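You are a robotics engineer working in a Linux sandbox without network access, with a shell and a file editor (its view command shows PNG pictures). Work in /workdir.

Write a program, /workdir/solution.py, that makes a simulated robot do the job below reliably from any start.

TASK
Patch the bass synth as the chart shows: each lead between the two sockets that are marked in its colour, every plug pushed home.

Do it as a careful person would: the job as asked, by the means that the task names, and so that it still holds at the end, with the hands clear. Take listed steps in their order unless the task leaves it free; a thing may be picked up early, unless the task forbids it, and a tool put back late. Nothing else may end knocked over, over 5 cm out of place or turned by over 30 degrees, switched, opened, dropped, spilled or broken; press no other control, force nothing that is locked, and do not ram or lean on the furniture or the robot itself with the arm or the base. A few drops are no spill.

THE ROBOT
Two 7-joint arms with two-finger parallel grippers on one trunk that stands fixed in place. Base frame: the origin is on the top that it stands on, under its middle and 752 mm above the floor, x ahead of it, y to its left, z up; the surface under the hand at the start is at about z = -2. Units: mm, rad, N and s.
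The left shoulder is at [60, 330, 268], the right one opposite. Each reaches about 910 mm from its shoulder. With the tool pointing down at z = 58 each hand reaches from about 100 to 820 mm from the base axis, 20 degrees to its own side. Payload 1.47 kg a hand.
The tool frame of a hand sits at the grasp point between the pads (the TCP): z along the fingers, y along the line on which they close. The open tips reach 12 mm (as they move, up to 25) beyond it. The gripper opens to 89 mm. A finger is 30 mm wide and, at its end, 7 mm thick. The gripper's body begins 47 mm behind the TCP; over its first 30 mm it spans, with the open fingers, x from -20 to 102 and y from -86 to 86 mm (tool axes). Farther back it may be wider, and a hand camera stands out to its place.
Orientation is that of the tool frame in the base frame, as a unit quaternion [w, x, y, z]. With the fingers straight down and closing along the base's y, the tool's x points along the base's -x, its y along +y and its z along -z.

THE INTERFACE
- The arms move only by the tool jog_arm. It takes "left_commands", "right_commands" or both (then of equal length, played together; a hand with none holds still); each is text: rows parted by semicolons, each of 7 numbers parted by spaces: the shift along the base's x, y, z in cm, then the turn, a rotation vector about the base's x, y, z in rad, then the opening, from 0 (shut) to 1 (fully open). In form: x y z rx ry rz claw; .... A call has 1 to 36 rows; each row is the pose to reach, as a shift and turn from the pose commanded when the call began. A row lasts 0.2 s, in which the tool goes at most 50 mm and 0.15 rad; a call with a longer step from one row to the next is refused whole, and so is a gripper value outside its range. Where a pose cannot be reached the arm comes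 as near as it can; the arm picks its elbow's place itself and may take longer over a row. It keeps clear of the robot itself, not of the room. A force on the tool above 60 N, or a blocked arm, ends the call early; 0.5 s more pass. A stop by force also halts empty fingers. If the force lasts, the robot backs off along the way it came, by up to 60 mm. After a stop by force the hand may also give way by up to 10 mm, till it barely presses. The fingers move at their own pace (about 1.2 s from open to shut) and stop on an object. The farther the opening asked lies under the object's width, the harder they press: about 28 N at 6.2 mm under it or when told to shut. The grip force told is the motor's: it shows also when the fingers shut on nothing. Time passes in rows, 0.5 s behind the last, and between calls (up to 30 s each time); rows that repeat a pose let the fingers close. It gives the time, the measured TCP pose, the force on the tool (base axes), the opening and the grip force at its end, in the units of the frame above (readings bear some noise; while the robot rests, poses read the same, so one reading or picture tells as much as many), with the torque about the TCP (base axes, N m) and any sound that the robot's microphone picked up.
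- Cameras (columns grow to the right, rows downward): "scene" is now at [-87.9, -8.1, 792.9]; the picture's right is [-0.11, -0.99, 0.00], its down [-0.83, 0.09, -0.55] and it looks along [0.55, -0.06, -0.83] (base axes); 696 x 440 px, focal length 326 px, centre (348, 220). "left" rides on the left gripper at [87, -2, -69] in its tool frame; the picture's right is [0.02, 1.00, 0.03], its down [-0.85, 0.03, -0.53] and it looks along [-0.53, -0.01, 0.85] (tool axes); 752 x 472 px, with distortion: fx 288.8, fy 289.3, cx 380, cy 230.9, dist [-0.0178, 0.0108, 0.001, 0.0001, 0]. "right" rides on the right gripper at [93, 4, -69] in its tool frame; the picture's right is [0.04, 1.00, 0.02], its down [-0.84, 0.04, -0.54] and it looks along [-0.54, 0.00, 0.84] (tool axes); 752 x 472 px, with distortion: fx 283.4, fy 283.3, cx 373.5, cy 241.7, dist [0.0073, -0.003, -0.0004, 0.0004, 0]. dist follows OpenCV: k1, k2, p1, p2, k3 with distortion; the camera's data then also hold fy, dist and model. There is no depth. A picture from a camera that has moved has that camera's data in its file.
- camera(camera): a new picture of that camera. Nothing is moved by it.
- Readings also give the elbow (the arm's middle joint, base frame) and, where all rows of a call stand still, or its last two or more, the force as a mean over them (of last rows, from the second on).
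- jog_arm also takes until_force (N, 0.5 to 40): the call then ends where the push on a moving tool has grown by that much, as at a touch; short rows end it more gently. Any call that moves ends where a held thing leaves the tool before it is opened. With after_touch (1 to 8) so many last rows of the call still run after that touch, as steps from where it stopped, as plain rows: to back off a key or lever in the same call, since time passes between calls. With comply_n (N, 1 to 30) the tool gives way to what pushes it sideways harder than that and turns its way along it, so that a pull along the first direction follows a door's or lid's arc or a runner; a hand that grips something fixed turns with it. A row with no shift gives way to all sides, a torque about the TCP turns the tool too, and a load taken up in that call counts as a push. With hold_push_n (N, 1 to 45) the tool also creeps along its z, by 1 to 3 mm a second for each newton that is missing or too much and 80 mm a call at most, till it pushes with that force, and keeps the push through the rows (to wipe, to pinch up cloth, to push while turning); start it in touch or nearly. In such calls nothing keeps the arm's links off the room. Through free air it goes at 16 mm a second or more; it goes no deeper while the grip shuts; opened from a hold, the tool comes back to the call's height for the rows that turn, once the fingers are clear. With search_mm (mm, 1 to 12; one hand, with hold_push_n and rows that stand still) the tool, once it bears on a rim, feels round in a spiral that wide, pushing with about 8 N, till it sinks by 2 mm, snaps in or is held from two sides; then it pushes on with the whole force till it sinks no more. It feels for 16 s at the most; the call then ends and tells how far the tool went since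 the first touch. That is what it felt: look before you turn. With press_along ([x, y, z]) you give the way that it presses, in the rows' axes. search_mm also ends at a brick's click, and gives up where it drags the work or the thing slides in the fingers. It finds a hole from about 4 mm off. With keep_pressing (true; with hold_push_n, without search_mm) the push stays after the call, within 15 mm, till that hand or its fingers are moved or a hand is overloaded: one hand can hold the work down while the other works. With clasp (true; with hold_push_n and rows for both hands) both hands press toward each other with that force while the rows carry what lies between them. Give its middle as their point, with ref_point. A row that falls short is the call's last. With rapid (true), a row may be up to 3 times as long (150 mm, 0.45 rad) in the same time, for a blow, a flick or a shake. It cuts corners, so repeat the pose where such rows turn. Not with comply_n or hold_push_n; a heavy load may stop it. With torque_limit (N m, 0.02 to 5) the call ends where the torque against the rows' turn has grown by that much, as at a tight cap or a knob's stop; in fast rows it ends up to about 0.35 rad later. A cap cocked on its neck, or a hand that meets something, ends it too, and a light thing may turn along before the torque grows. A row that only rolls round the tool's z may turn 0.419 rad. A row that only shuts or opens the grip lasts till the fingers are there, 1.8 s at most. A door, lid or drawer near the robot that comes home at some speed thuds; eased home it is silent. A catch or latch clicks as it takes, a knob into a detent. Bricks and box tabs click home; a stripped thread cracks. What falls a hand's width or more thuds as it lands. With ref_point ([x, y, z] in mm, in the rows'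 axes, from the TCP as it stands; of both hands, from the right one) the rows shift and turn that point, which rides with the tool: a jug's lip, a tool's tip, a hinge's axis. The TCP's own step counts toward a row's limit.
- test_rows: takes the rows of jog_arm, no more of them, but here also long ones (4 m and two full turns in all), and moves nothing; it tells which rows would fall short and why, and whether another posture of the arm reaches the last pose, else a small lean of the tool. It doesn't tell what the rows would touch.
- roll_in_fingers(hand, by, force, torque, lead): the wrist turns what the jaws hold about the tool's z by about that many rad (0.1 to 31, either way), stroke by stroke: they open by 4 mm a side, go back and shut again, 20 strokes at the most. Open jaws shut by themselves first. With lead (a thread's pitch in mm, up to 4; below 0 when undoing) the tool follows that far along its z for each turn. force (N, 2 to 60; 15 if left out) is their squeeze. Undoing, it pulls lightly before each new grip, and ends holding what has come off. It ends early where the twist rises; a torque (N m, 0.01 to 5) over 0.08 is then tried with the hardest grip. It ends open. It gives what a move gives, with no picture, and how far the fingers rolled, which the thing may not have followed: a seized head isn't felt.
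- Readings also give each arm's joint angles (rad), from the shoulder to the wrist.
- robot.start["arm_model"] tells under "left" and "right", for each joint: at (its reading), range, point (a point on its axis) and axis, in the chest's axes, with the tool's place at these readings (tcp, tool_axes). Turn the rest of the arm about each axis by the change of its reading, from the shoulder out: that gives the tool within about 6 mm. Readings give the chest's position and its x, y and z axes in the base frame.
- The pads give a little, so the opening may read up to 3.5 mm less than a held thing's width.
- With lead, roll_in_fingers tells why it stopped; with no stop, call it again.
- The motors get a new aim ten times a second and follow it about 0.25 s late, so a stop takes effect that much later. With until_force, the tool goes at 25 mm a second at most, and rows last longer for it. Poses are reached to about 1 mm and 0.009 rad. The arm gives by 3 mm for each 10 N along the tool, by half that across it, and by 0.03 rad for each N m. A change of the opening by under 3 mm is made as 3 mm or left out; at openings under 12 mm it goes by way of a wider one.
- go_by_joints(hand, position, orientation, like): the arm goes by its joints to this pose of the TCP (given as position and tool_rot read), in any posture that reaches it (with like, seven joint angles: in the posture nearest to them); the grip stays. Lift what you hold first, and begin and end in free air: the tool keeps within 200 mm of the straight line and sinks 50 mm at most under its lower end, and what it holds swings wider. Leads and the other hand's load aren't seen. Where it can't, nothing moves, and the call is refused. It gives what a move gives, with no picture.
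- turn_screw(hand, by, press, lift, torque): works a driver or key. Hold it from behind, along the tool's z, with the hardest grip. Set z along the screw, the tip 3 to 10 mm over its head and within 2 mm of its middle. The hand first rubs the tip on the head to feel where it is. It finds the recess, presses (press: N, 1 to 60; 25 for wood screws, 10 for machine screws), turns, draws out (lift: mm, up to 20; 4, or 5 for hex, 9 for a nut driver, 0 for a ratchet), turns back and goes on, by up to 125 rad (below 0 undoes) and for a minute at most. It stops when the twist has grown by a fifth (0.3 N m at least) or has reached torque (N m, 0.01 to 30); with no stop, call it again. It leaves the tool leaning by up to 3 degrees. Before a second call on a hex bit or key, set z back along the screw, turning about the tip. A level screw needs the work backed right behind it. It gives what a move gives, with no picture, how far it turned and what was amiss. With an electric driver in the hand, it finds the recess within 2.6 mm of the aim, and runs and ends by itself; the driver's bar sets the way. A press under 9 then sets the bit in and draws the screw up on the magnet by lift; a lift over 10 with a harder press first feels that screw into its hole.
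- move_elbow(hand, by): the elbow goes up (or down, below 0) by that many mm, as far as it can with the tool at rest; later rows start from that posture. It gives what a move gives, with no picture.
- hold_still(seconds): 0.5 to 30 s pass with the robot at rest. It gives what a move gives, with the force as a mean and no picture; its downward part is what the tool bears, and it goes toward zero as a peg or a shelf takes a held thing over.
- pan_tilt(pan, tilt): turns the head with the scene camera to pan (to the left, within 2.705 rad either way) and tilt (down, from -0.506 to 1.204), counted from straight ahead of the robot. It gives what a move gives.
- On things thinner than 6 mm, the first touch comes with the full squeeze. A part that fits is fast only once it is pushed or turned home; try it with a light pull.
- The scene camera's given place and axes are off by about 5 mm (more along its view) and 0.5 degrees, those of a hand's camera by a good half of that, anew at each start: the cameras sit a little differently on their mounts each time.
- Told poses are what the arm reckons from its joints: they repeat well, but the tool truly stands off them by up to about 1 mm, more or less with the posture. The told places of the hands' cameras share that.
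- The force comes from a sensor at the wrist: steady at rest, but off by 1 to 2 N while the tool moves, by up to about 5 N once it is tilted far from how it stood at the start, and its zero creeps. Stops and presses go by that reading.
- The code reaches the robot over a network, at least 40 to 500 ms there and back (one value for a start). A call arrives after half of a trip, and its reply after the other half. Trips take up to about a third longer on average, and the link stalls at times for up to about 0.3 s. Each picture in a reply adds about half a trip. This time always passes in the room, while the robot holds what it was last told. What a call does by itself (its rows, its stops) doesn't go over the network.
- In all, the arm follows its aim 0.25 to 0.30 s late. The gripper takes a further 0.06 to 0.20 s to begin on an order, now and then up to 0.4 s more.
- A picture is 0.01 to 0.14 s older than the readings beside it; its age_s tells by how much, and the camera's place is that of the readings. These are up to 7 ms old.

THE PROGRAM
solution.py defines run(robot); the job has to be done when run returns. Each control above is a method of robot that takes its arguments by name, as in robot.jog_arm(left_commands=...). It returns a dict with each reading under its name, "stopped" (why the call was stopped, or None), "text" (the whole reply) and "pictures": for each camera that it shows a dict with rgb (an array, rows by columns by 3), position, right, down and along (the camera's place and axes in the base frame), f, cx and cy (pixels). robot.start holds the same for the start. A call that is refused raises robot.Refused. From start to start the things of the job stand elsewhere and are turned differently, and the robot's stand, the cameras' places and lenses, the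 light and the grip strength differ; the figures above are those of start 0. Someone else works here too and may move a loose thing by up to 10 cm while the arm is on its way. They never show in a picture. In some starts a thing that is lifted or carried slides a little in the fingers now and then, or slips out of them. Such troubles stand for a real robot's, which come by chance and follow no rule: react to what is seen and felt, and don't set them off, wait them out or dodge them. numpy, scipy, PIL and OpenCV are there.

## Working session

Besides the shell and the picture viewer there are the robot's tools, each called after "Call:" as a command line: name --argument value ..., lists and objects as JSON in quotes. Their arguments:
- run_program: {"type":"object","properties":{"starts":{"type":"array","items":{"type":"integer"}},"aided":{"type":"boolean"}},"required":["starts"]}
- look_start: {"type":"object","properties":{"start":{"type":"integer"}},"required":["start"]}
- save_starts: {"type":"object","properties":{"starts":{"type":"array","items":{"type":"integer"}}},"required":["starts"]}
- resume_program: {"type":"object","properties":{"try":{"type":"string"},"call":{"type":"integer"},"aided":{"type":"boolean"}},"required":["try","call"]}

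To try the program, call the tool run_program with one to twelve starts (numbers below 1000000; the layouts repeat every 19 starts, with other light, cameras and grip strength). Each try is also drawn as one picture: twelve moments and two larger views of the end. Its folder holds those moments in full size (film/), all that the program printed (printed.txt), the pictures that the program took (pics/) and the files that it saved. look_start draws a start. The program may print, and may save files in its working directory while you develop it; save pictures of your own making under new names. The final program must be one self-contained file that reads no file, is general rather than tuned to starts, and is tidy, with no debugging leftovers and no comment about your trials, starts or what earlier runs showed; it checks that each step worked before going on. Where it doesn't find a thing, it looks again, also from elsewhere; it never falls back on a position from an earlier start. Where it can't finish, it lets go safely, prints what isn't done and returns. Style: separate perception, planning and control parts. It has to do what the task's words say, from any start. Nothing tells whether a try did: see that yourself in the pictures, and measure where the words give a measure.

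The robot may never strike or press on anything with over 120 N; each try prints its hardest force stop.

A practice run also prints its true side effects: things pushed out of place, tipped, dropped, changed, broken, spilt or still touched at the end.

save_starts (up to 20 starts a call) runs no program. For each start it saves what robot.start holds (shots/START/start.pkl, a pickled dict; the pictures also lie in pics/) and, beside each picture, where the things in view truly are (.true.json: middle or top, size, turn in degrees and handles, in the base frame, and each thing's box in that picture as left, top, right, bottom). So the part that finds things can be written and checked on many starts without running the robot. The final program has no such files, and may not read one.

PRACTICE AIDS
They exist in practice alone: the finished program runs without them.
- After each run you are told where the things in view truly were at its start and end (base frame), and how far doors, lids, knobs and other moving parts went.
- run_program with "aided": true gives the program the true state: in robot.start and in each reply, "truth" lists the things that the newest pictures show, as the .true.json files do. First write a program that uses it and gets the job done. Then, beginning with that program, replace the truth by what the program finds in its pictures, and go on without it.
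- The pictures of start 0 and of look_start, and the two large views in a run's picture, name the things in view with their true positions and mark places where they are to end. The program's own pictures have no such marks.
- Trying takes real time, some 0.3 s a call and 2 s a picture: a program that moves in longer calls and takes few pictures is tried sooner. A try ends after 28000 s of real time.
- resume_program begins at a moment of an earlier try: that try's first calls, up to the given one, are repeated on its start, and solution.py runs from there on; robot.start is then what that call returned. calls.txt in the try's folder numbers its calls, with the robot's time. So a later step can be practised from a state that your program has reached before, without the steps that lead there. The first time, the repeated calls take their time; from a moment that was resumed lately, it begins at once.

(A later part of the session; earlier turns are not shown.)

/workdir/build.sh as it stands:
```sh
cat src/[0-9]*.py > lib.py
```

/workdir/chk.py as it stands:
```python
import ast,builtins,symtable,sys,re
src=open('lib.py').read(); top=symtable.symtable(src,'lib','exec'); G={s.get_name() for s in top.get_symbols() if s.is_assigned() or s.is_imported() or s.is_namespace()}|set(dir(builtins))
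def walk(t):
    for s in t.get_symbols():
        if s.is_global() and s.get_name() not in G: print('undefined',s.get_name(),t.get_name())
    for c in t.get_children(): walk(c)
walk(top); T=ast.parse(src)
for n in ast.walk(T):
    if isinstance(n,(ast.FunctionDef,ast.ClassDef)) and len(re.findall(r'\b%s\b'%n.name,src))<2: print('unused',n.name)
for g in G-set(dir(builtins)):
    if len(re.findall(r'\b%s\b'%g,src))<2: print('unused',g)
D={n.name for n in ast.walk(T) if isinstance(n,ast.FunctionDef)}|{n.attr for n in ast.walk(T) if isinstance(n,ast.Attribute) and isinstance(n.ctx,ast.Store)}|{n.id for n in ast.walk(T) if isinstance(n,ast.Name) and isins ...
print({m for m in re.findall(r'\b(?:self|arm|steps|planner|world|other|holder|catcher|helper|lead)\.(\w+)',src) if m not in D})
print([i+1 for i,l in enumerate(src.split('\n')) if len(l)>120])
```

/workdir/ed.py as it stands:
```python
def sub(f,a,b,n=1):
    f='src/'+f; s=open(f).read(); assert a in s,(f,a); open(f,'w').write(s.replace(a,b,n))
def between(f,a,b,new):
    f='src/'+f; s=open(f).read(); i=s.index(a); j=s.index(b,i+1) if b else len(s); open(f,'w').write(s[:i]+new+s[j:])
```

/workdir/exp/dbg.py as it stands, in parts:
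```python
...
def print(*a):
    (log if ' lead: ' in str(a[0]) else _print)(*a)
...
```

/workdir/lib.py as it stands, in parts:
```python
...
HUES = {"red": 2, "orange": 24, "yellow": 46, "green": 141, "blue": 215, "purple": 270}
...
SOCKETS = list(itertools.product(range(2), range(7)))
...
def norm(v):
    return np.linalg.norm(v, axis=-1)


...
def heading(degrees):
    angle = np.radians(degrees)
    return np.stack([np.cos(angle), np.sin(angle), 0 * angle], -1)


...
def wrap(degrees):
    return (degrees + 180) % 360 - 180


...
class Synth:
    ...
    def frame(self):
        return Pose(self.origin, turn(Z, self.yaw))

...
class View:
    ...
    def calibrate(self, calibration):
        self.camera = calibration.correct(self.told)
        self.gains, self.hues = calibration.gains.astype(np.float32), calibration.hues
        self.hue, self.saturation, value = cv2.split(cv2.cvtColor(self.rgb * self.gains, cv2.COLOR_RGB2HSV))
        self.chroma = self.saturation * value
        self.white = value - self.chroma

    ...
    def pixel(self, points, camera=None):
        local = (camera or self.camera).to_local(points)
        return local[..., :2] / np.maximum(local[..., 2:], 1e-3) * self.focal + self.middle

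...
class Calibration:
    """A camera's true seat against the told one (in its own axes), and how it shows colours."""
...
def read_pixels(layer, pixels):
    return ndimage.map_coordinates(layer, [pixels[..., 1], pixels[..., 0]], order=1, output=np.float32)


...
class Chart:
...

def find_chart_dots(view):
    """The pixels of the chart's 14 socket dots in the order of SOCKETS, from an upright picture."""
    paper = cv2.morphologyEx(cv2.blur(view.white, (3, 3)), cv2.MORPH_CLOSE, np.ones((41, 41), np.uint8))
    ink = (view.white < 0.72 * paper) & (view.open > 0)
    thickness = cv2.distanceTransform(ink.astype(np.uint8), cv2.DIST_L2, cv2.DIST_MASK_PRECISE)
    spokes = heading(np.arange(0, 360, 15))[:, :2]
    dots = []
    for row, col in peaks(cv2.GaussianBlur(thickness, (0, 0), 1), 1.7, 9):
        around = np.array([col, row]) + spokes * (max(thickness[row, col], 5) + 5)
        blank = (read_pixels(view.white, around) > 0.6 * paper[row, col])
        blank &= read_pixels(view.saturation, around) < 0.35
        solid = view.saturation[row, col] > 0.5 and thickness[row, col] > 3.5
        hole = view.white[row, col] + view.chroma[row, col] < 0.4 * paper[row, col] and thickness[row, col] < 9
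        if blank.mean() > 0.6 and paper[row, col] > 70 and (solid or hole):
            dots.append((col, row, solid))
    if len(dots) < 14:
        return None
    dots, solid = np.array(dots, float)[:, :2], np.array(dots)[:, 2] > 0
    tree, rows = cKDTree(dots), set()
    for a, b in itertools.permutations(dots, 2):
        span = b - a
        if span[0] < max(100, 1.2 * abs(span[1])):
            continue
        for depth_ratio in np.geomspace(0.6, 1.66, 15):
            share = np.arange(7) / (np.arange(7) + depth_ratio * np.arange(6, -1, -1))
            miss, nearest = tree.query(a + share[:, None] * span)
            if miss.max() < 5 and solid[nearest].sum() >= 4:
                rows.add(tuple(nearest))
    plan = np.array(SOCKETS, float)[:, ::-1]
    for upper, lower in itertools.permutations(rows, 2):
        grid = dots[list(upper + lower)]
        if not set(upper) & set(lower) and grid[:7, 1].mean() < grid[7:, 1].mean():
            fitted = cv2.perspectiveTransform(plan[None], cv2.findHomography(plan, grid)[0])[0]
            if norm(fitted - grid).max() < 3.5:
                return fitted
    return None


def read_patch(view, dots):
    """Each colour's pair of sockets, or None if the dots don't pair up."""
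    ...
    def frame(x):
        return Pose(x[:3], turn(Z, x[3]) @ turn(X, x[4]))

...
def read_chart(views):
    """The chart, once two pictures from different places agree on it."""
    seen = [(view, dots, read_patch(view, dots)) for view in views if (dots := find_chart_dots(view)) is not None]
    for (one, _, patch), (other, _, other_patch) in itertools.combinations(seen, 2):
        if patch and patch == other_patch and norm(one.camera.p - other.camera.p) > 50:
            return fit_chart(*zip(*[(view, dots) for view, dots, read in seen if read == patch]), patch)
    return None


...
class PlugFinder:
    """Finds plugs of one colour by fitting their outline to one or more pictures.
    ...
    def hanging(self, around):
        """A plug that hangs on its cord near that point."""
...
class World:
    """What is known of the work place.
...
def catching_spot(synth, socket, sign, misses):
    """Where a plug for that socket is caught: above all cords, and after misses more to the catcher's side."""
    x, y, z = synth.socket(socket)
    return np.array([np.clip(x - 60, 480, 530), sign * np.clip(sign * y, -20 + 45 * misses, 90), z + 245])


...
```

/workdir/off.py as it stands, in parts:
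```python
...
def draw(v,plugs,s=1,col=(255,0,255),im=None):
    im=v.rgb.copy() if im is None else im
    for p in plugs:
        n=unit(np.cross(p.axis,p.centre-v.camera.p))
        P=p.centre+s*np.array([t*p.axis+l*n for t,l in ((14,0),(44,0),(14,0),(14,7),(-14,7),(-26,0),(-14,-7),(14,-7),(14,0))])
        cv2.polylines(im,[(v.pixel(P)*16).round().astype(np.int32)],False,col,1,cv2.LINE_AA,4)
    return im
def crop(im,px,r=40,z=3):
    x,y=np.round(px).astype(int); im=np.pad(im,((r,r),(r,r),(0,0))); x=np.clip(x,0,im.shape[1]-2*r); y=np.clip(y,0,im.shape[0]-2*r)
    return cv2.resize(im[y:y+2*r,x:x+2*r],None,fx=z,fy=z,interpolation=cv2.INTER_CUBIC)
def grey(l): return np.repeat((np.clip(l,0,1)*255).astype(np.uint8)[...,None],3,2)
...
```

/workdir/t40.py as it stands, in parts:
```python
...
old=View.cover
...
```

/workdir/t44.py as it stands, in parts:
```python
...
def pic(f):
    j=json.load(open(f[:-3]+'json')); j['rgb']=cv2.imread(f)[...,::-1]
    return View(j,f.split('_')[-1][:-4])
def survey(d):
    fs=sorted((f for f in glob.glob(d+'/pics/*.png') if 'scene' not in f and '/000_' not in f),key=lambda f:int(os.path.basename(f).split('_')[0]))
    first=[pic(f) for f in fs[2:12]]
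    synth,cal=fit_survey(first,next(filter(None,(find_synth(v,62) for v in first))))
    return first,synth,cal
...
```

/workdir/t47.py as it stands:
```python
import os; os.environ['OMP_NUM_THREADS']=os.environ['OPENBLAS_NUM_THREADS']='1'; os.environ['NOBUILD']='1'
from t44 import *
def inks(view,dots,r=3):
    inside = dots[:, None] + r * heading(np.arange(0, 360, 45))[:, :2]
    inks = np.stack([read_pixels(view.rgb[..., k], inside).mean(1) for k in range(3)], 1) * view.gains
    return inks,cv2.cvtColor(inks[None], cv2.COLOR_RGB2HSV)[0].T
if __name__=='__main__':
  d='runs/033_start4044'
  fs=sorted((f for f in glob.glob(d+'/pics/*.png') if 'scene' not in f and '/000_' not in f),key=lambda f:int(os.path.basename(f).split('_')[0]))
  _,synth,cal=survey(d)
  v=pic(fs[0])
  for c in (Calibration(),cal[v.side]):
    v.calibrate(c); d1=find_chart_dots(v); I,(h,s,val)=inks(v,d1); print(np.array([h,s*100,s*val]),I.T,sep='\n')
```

```bash
cd /workdir && cat > e.py <<'EOF'
from ed import *
sub('12_chart.py','''def find_chart_dots(view):
    """The pixels of the chart's 14 socket dots in the order of SOCKETS, from an upright picture."""''','''def dot_grids(view):
    """Each set of pixels in an upright picture that may be the chart's 14 socket dots, in the order of SOCKETS."""''')
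sub('12_chart.py','''    if len(dots) < 14:
        return None
''','''    if len(dots) < 14:
        return
''')
sub('12_chart.py','''                return fitted
    return None
''','''                yield fitted
''')
sub('12_chart.py','''    seen = [(view, dots, read_patch(view, dots)) for view in views if (dots := find_chart_dots(view)) is not None]
''','''    seen = [(view, dots, read) for view in views for dots in dot_grids(view) if (read := read_patch(view, dots))]
''')
sub('12_chart.py','if patch and patch == other_patch and','if patch == other_patch and')
EOF
python3 e.py && sh build.sh && python3 chk.py; awk 'length>120' lib.py
cat > t48.py <<'EOF'
import os; os.environ['OMP_NUM_THREADS']=os.environ['OPENBLAS_NUM_THREADS']='1'; os.environ['NOBUILD']='1'
from t47 import *
import lib_032 as old
seen=set(); rng=np.random.default_rng(0); C=Counter(); M=[]
for d in sorted(glob.glob('runs/0[123]*'))[::-1]:
    k=d.split('start')[1]
    fs=sorted((f for f in glob.glob(d+'/pics/*.png') if 'scene' not in f and '/000_' not in f),key=lambda f:int(os.path.basename(f).split('_')[0]))
    if k in seen or len(fs)<12 or int(d[5:8])<15 or int(k)%2!=int(sys.argv[1]): continue
    seen.add(k); vs=[pic(f) for f in fs[:2]]
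    for t in range(3):
        for v in vs:
            if t: v.calibrate(Calibration(gains=np.exp(rng.normal(0,.05,3))))
            o=old.find_chart_dots(v); o=o is not None and read_patch(v,o)
            G=list(dot_grids(v)); R=[read_patch(v,g) for g in G]; ok=[r for r in R if r]
            C[t>0,'old',bool(o),'new',len({str(sorted(r.items())) for r in ok}),'n',max([len(r) for r in ok]+[0])]+=1
            if not t and not ok: print(d,len(G))
            if not t and ok:
                _,(h,s,val)=inks(v,G[R.index(ok[0])]); m=np.array([any(x in p for p in ok[0].values()) for x in SOCKETS])
                M.append((100*s[m].min(),(s*val)[m].min(),100*s[~m].max(),(s*val)[~m].max(),max(abs(wrap(h[SOCKETS.index(a)]-h[SOCKETS.index(b)])) for a,b in ok[0].values())))
                C[str(sorted(ok[0].items()))]+=1
        if not t:
            a,b=old.read_chart(vs),read_chart(vs)
            if a and b: C['same',bool(norm(a.frame.p-b.frame.p)<.5)]+=1
print(len(seen),*C.items(),np.min(M,0),np.max(M,0),sep='\n')
EOF
python3 t48.py 0 > v/a.txt & python3 t48.py 1; wait; cat v/a.txt
```

```text
set()
[]
38
((False, 'old', True, 'new', 1, 'n', 6), 75)
("[('blue', [(0, 5), (1, 6)]), ('green', [(0, 2), (1, 4)]), ('orange', [(0, 4), (1, 5)]), ('purple', [(0, 1), (1, 1)]), ('red', [(0, 0), (0, 3)]), ('yellow', [(1, 0), (1, 2)])]", 76)
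((True, 'old', True, 'new', 1, 'n', 6), 149)
(('same', True), 29)
((True, 'old', False, 'new', 1, 'n', 6), 2)
((True, 'old', False, 'new', 0, 'n', 0), 1)
((False, 'old', False, 'new', 1, 'n', 6), 1)
[55.8 74.6  2.8  2.   0.3]
[ 76.1 128.1  90.8  35.3   4.6]
runs/017_start192 0
44
((False, 'old', True, 'new', 1, 'n', 6), 87)
("[('blue', [(0, 5), (1, 6)]), ('green', [(0, 2), (1, 4)]), ('orange', [(0, 4), (1, 5)]), ('purple', [(0, 1), (1, 1)]), ('red', [(0, 0), (0, 3)]), ('yellow', [(1, 0), (1, 2)])]", 86)
(('same', True), 39)
((True, 'old', True, 'new', 1, 'n', 6), 173)
((True, 'old', False, 'new', 1, 'n', 6), 1)
("[('blue', [(1, 3), (1, 6)]), ('green', [(0, 2), (1, 4)]), ('orange', [(0, 4), (1, 5)]), ('purple', [(0, 1), (1, 1)]), ('red', [(0, 0), (0, 3)]), ('yellow', [(1, 0), (1, 2)])]", 1)
((True, 'old', False, 'new', 0, 'n', 0), 2)
((False, 'old', False, 'new', 0, 'n', 0), 1)
[56.6 35.7  3.8  2.1  0.3]
[ 76.7 122.9  90.4 218.8   6.6]
```

```bash
cd /workdir && cat > e.py <<'EOF'
from ed import *
between('12_chart.py','''    inside = dots[:, None] + 3 * heading''','''    names = 2 * list(HUES)''','''    inside = dots[:, None] + 3 * heading(np.arange(0, 360, 45))[:, :2]
    between = np.delete(inside[1:] + inside[:-1], 6, 0) / 2
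    inks, paper = (np.stack([read_pixels(view.rgb[..., k], pixels).mean(1) for k in range(3)], 1)
                   for pixels in (inside, between))
    hue, saturation, value = cv2.cvtColor(inks[None] / (1 + np.median(paper, 0)), cv2.COLOR_RGB2HSV)[0].T
    marked = np.flatnonzero((saturation > 0.4) & (saturation * value > 0.25))
''')
EOF
cat ed.py; python3 e.py && sh build.sh && python3 chk.py; awk 'length>120' lib.py; sed -n '/^def read_patch/,/^def fit_chart/p' lib.py
python3 - <<'EOF'
s=open('/workdir/t47.py').read()
s=s.replace("    return inks,cv2","    between = np.delete(inside[1:] + inside[:-1], 6, 0) / 2\n    inks=100*inks/view.gains/(1+np.median(np.stack([read_pixels(view.rgb[..., k], between).mean(1) for k in range(3)], 1),0))\n    return inks,cv2")
open('/workdir/t47.py','w').write(s)
s=open('/workdir/t48.py').read()
s=s.replace("for a,b in ok[0].values())))","for a,b in ok[0].values()),*[wrap(h[SOCKETS.index(ok[0][c][0])]-HUES[c]) for c in HUES]))")
open('/workdir/t48.py','w').write(s)
EOF
python3 t48.py 0 > v/a.txt & python3 t48.py 1; wait; cat v/a.txt
```

```text
def sub(f,a,b,n=1):
    f='src/'+f; s=open(f).read(); assert a in s,(f,a); open(f,'w').write(s.replace(a,b,n))
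def between(f,a,b,new):
    f='src/'+f; s=open(f).read(); i=s.index(a); j=s.index(b,i+1) if b else len(s); open(f,'w').write(s[:i]+new+s[j:])
set()
[]
def read_patch(view, dots):
    """Each colour's pair of sockets, or None if the dots don't pair up."""
    inside = dots[:, None] + 3 * heading(np.arange(0, 360, 45))[:, :2]
    between = np.delete(inside[1:] + inside[:-1], 6, 0) / 2
    inks, paper = (np.stack([read_pixels(view.rgb[..., k], pixels).mean(1) for k in range(3)], 1)
                   for pixels in (inside, between))
    hue, saturation, value = cv2.cvtColor(inks[None] / (1 + np.median(paper, 0)), cv2.COLOR_RGB2HSV)[0].T
    marked = np.flatnonzero((saturation > 0.4) & (saturation * value > 0.25))
    names = 2 * list(HUES)
    pairs = {}
    for dot, name in zip(*linear_sum_assignment(wrap(hue[marked, None] - [HUES[n] for n in names]) ** 2)):
        pairs.setdefault(names[name], []).append(marked[dot])
    if not pairs or any(len(pair) != 2 or abs(wrap(np.ptp(hue[pair]))) > 9 for pair in pairs.values()):
        return None
    return {colour: [SOCKETS[k] for k in pair] for colour, pair in pairs.items()}


def fit_chart(views, dots, patch):
38
((False, 'old', True, 'new', 1, 'n', 6), 75)
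("[('blue', [(0, 5), (1, 6)]), ('green', [(0, 2), (1, 4)]), ('orange', [(0, 4), (1, 5)]), ('purple', [(0, 1), (1, 1)]), ('red', [(0, 0), (0, 3)]), ('yellow', [(1, 0), (1, 2)])]", 76)
((True, 'old', True, 'new', 1, 'n', 6), 149)
(('same', True), 29)
((True, 'old', False, 'new', 1, 'n', 6), 2)
((True, 'old', False, 'new', 0, 'n', 0), 1)
((False, 'old', False, 'new', 1, 'n', 6), 1)
[58.9 36.1  5.1  1.1  0.3 -7.7 -1.7 -2.9 -6.3 -5.6 -9.9]
[76.7 51.  88.9 11.6  4.2  9.9  7.5  4.4 12.5  2.2  1.6]
runs/017_start192 0
44
((False, 'old', True, 'new', 1, 'n', 6), 87)
("[('blue', [(0, 5), (1, 6)]), ('green', [(0, 2), (1, 4)]), ('orange', [(0, 4), (1, 5)]), ('purple', [(0, 1), (1, 1)]), ('red', [(0, 0), (0, 3)]), ('yellow', [(1, 0), (1, 2)])]", 87)
(('same', True), 39)
((True, 'old', True, 'new', 1, 'n', 6), 173)
((True, 'old', False, 'new', 1, 'n', 6), 1)
((True, 'old', False, 'new', 0, 'n', 0), 2)
((False, 'old', False, 'new', 0, 'n', 0), 1)
[ 58.8  37.    6.8   1.5   0.2  -8.5  -3.4  -3.9 -11.8  -6.9  -8.4]
[78.2 50.6 85.4 13.   5.9  8.5  9.3  5.2 10.9  3.6  0.6]
```

```bash
cd /workdir && python3 t42.py runs/033_* | tail -2
```

```text
4044 moved 0.3 p(0, 1) [2.7, 1.8, 0.8, 2.5] bare0 p(1, 1) [] bare0 y(1, 0) [1.7, 0.9] bare0 y(1, 2) [1.8, 0.3] bare0
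4045 moved 0.3 p(0, 1) [4.4, 2.0, 4.7] bare0 p(1, 1) [3.2] bare0 y(1, 0) [3.1, 2.3, 2.4, 3.9] bare0 y(1, 2) [1.5, 4.5] bare0
```

View /workdir/v/t.jpg

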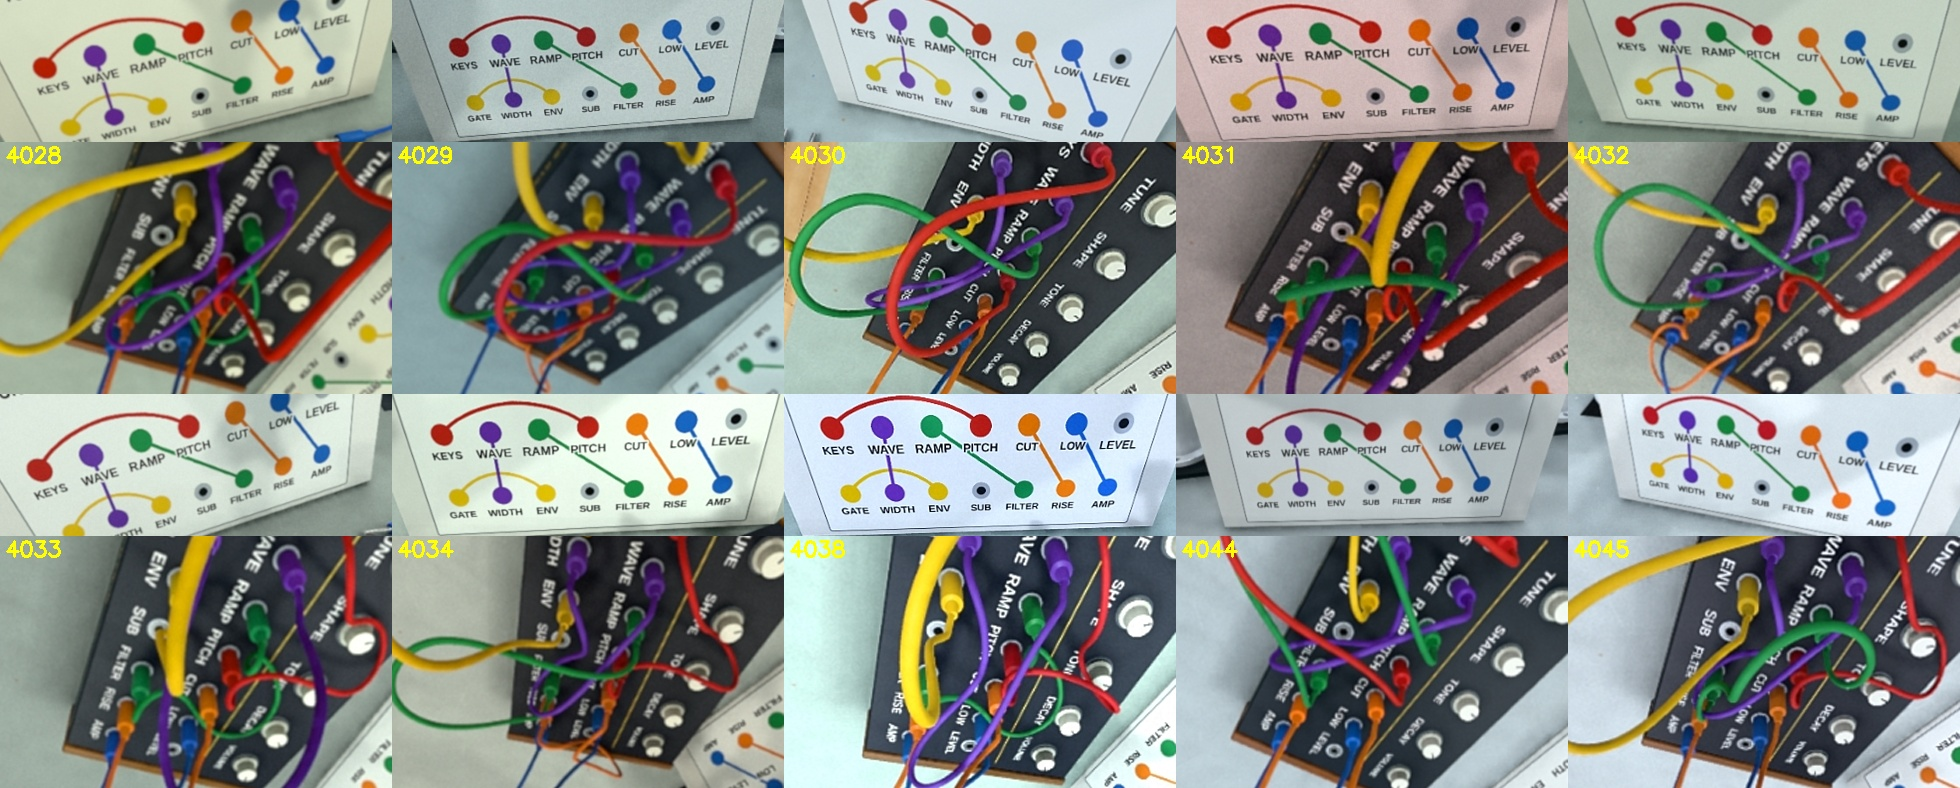

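```bash
cd /workdir && python3 t43.py runs/033_start4029 runs/033_start4044 runs/033_start4032 > /dev/null; for k in 4028 4029 4030 4031 4032 4033 4034 4038 4044 4045; do echo -n "$k $(grep -ci snap runs/033_start$k/calls.txt)  "; done; sed -n 100,104p runs/033_start4029/calls.txt | cut -c1-200
```

```text
4028 0  4029 0  4030 0  4031 0  4032 0  4033 0  4034 0  4038 0  4044 0  4045 0  100 225.4 s jog_arm
101 229.9 s jog_arm
102 233.2 s jog_arm
103 236.3 s jog_arm
104 238.4 s jog_arm
```

View /workdir/v/t.jpg

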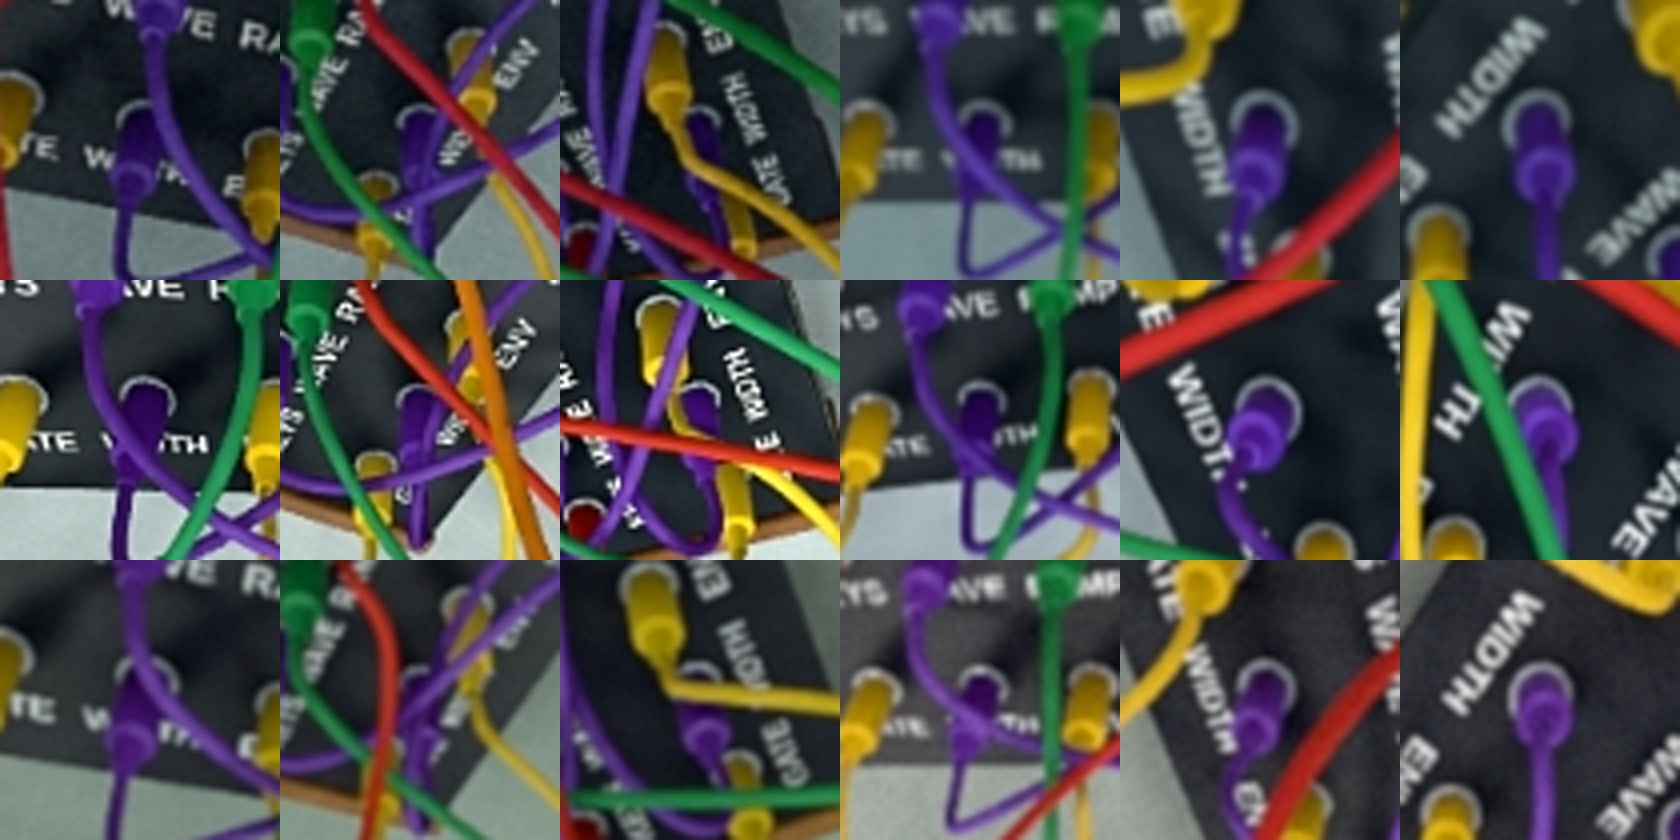

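```bash
cd /workdir && python3 - <<'EOF'
import cv2,glob,numpy as np,os,json
fs=sorted((f for f in glob.glob('runs/033_start4038/pics/*.png') if 'scene' not in f and '/000_' not in f),key=lambda f:int(os.path.basename(f).split('_')[0]))
n=[int(os.path.basename(f).split('_')[0]) for f in fs]
i=next(i for i in range(len(n)-12) if n[i+12]-n[i]==24)
print(n[i-5:i+24]); ims=[]
for k in (i-3,i-1,i,i+1,i+6,i+7,i+12,i+13,i+14,i+15,i+16,i+17):
    im=cv2.resize(cv2.imread(fs[k]),None,fx=.7,fy=.7); cv2.putText(im,os.path.basename(fs[k]),(5,20),0,.7,(0,255,255),2); ims.append(im)
cv2.imwrite('v/t.jpg',np.vstack([np.hstack(ims[j:j+3]) for j in range(0,12,3)]))
EOF
```

```text
Traceback (most recent call last):
  File "<stdin>", line 4, in <module>
StopIteration
```

View /workdir/v/t.jpg

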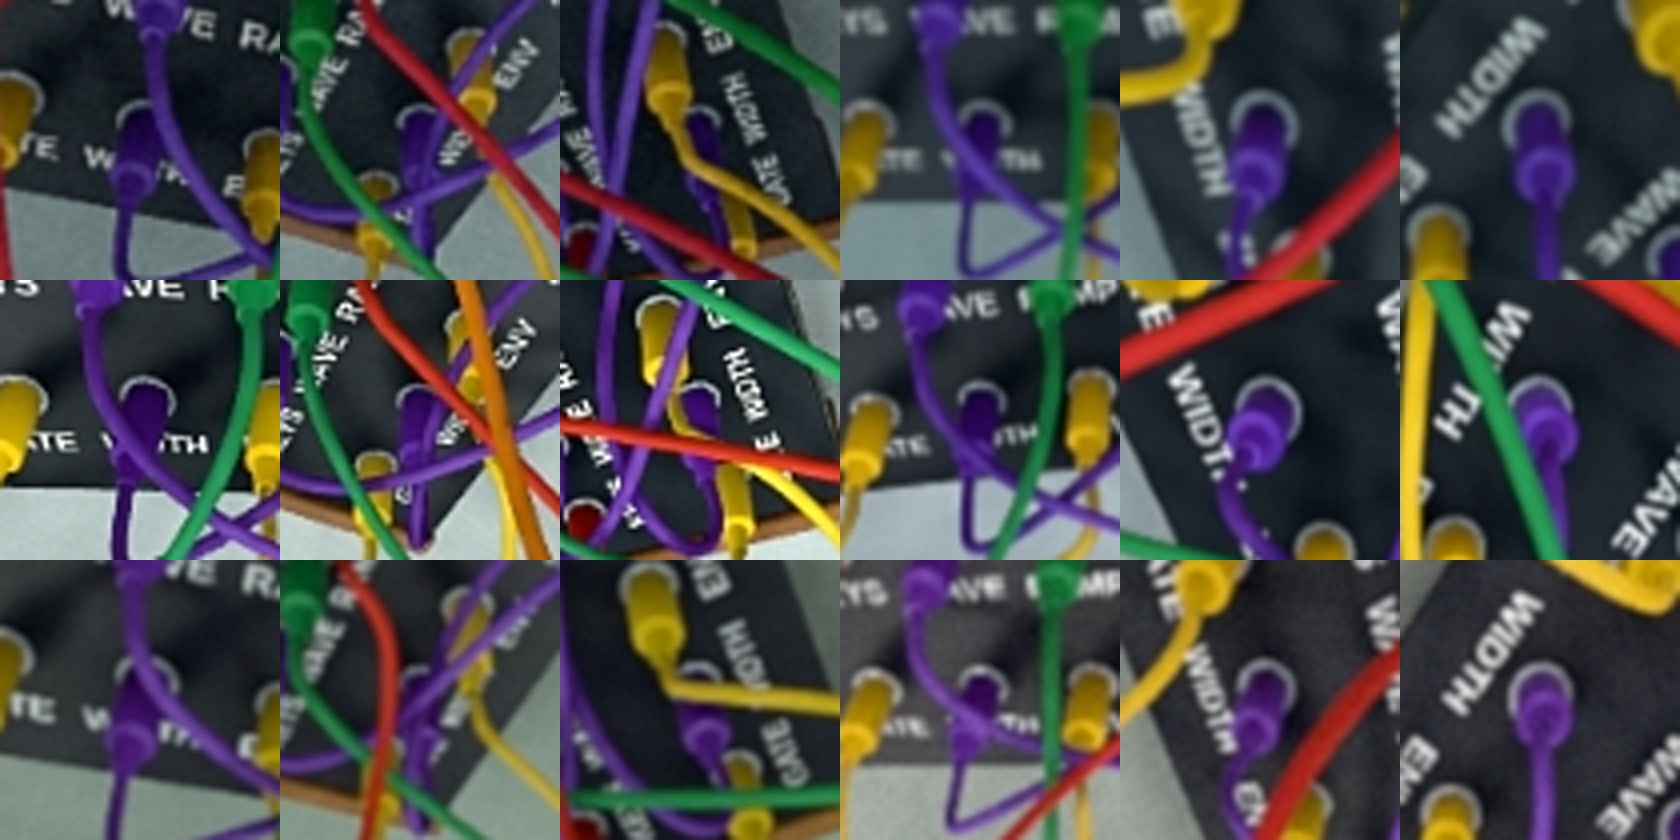

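```bash
cd /workdir && ls runs/033_start4038/pics/*.png | xargs -n1 basename | sed 's/_left.png/l/; s/_right.png/r/' | tr '\n' ' '; echo; grep camera runs/033_start4038/calls.txt | cut -d' ' -f1 | tr '\n' ' '
```

```text
000l 000r 000_scene.png 004l 007l 009l 012l 016l 018l 021l 023l 025l 032r 034r 037r 039r 042r 046r 048r 055r 077l 080l 082l 086l 088l 089r 093l 118l 144r 163r 183l 185l 191l 207r 209r 211r 214r 216r 217l 221r 252r 275l 309l 332r 334r 339r 358l 360l 362l 365l 367l 368r 373l 389l 412r 429r 450l 452l 457l 473r 475r 477r 480r 482r 483l 486r 515r 539l 555l 575l 577l 582l 597r 599r 601r 603r 605r 607r 609r 611r 613r 615r 617r 620r 622r 624r 633r 635r 637r 640r 642r 643l 646r 665r 689l 733l 752r 754r 759r 776l 778l 780l 783l 785l 786r 790l 820l 842r 861r 880l 883l 885l 891r 894r 896r 
4 6 8 10 13 15 17 19 21 26 28 30 32 34 37 39 44 59 61 63 66 68 69 72 94 117 134 152 154 159 173 175 177 180 182 183 186 216 237 269 291 293 298 315 317 319 322 324 325 329 345 366 383 403 405 410 424 426 428 431 433 434 437 465 488 504 523 525 530 544 546 548 550 552 554 556 558 560 562 564 566 568 570 579 581 583 586 588 589 592 610 633 677 695 697 702 718 720 722 725 727 728 732 761 783 801 820 823 825 831 834 836 
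```

```bash
cd /workdir && python3 - <<'EOF'
import cv2,glob,numpy as np,os,json
ims=[]
for k in (582,597,599,601,603,609,611,615,617,620,624,635):
    f=glob.glob(f'runs/033_start4038/pics/{k}_*.png')[0]
    im=cv2.resize(cv2.imread(f),None,fx=.8,fy=.8); cv2.putText(im,os.path.basename(f),(5,20),0,.7,(0,0,255),2); ims.append(im)
cv2.imwrite('v/t.jpg',np.vstack([np.hstack(ims[j:j+3]) for j in range(0,12,3)]))
EOF
```

```text
(no output)
```

View /workdir/v/t.jpg

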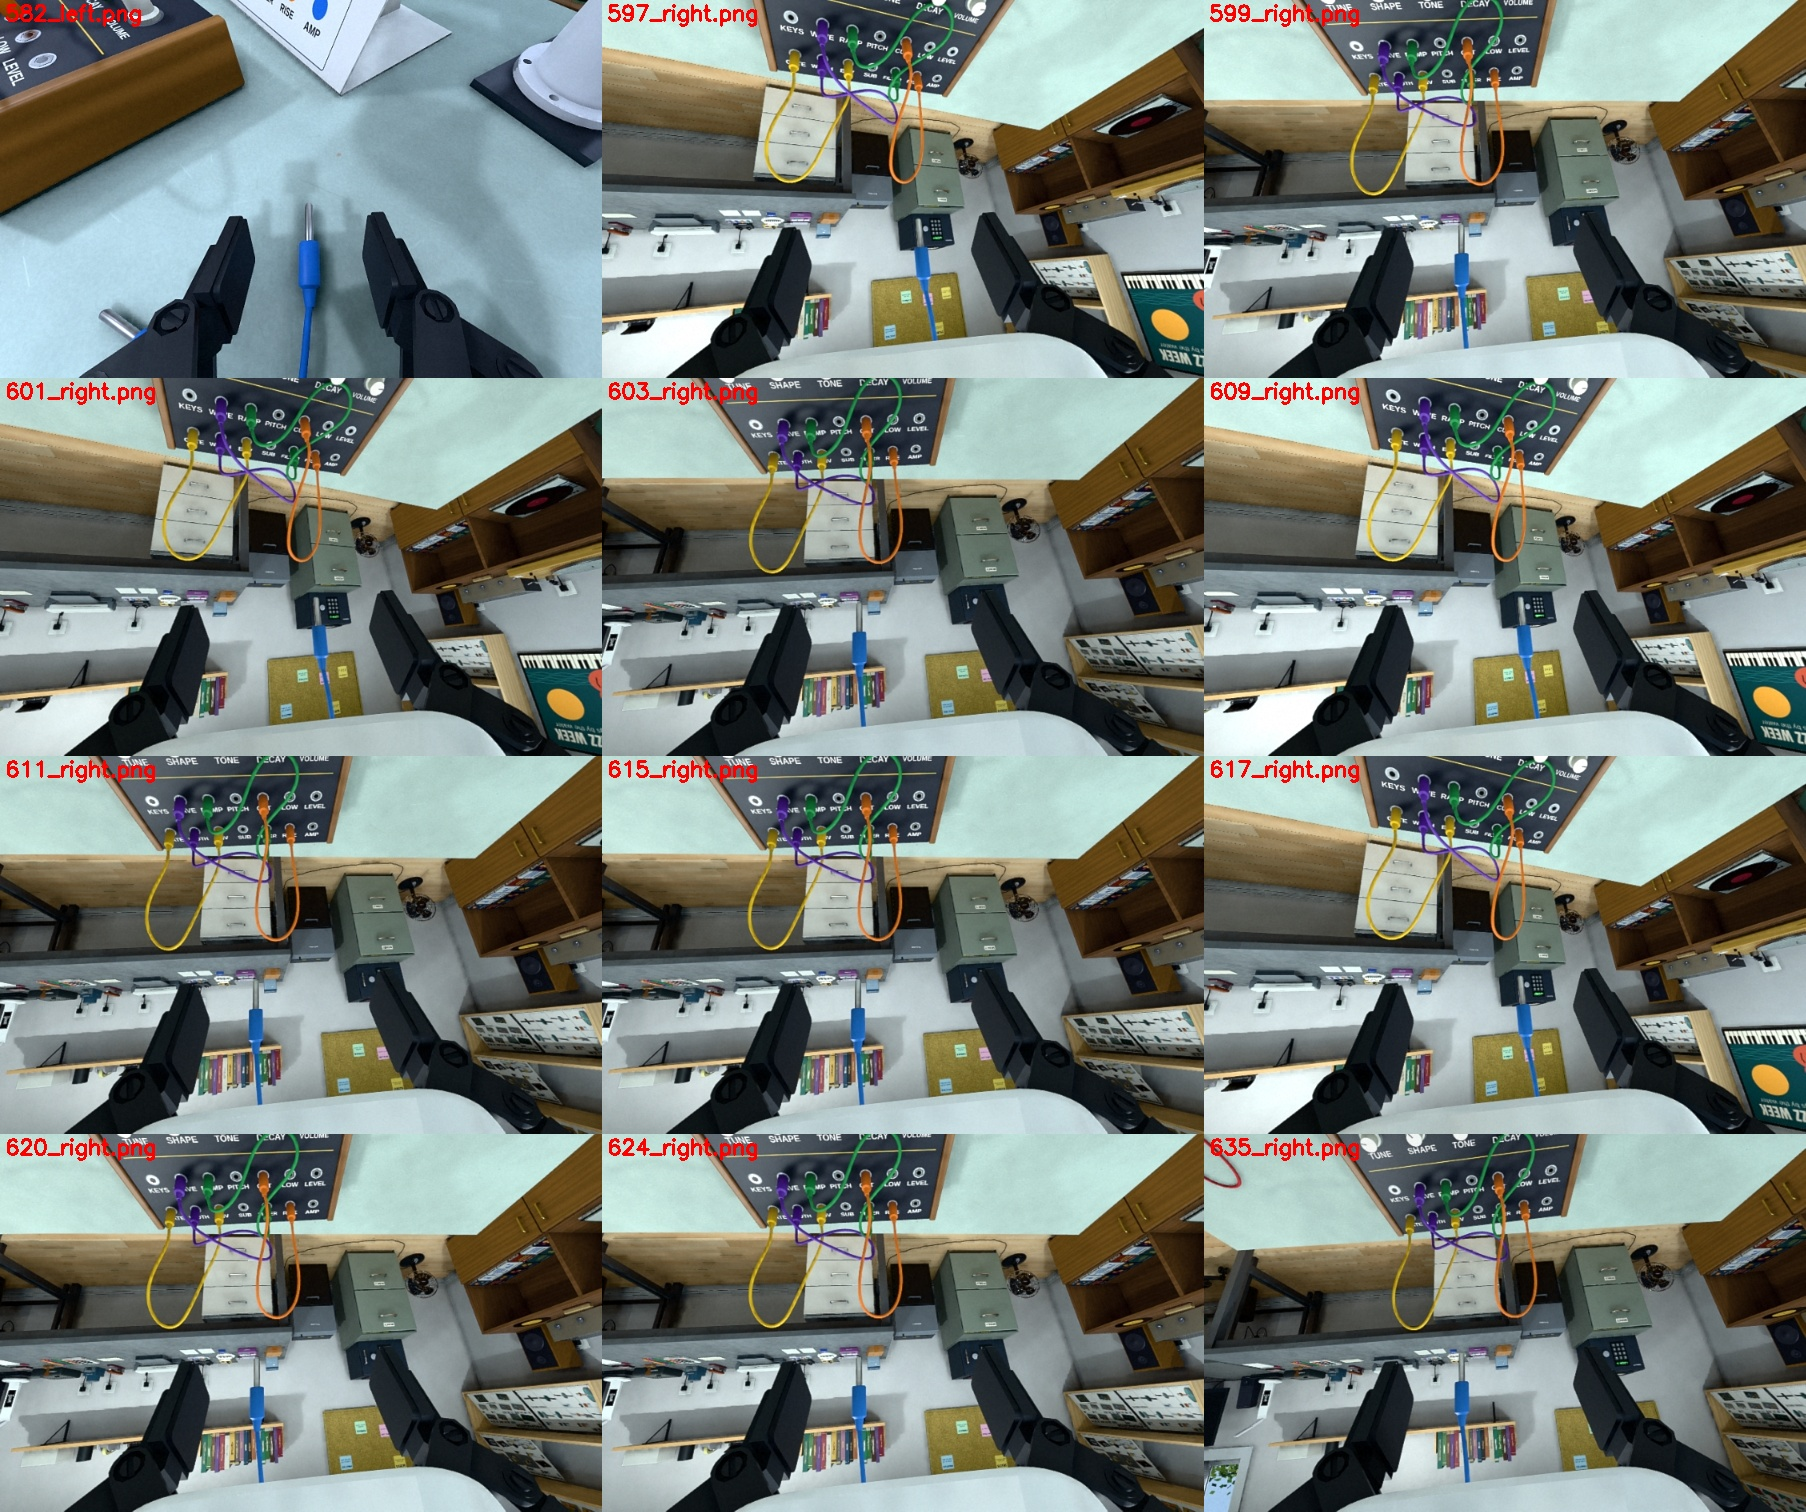

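```bash
cd /workdir && cat > t49.py <<'EOF'
import os; os.environ['OMP_NUM_THREADS']=os.environ['OPENBLAS_NUM_THREADS']='1'; os.environ['NOBUILD']='1'
from t44 import *
d='runs/033_start4038'; _,synth,cal=survey(d); w=World(synth.origin[2]-62*synth.scale,synth); print(cal['right'],synth)
def V(k):
    v=pic(glob.glob(f'{d}/pics/{k}_*.png')[0]); v.calibrate(cal[v.side]); return v
ims=[]
for a,b,m in ((597,599,0),(599,601,0),(609,611,0),(615,617,0),(633,635,1)):
    spot=catching_spot(synth,(1,6),-1,m); vs=[V(a),V(b)]; F=PlugFinder(vs,'blue',w); p=F.hanging(spot); print(a,spot,p)
    if a in(597,609,633): ims.append(np.hstack([crop(x,v.pixel(p.centre),40,4) for v,l in zip(vs,F.layers) for x in (draw(v,[p],synth.scale),grey(l),grey(v.chroma/150))]))
cv2.imwrite('v/t.jpg',np.vstack(ims)[...,::-1])
EOF
python3 t49.py
```

```text
Calibration(seat=array([-2. , -0.9, -4.1, -0.1, -0.1,  0.1]), gains=array([1.1, 1. , 1. ], dtype=float32), hues={'red': 2, 'orange': 22.616493225097656, 'yellow': 44.73356628417969, 'green': 138.96090698242188, 'blue': 212.05078887939453, 'purple': 264.1038513183594}) Synth(origin=array([536.9,   1.9,  56.2]), yaw=np.float64(10.534338861085853), scale=np.float64(1.029823000455942))
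597 [483.7  20.  301.2] Plug(centre=array([499.8,  20.1, 377.6]), axis=array([ 0.6,  0.2, -0.8]), quality=np.float64(0.44356452654653333))
599 [483.7  20.  301.2] Plug(centre=array([483.7,  20. , 301.2]), axis=array([ 0.,  0., -1.]), quality=np.float64(0.0))
609 [483.7  20.  301.2] Plug(centre=array([483.7,  20. , 301.2]), axis=array([ 0.,  0., -1.]), quality=np.float64(0.0))
615 [483.7  20.  301.2] Plug(centre=array([483.7,  20. , 301.2]), axis=array([ 0.,  0., -1.]), quality=np.float64(0.0))
633 [483.7 -25.  301.2] Plug(centre=array([494.1, -26.3, 377.2]), axis=array([-0.,  0., -1.]), quality=np.float64(0.9577755064220355))
```

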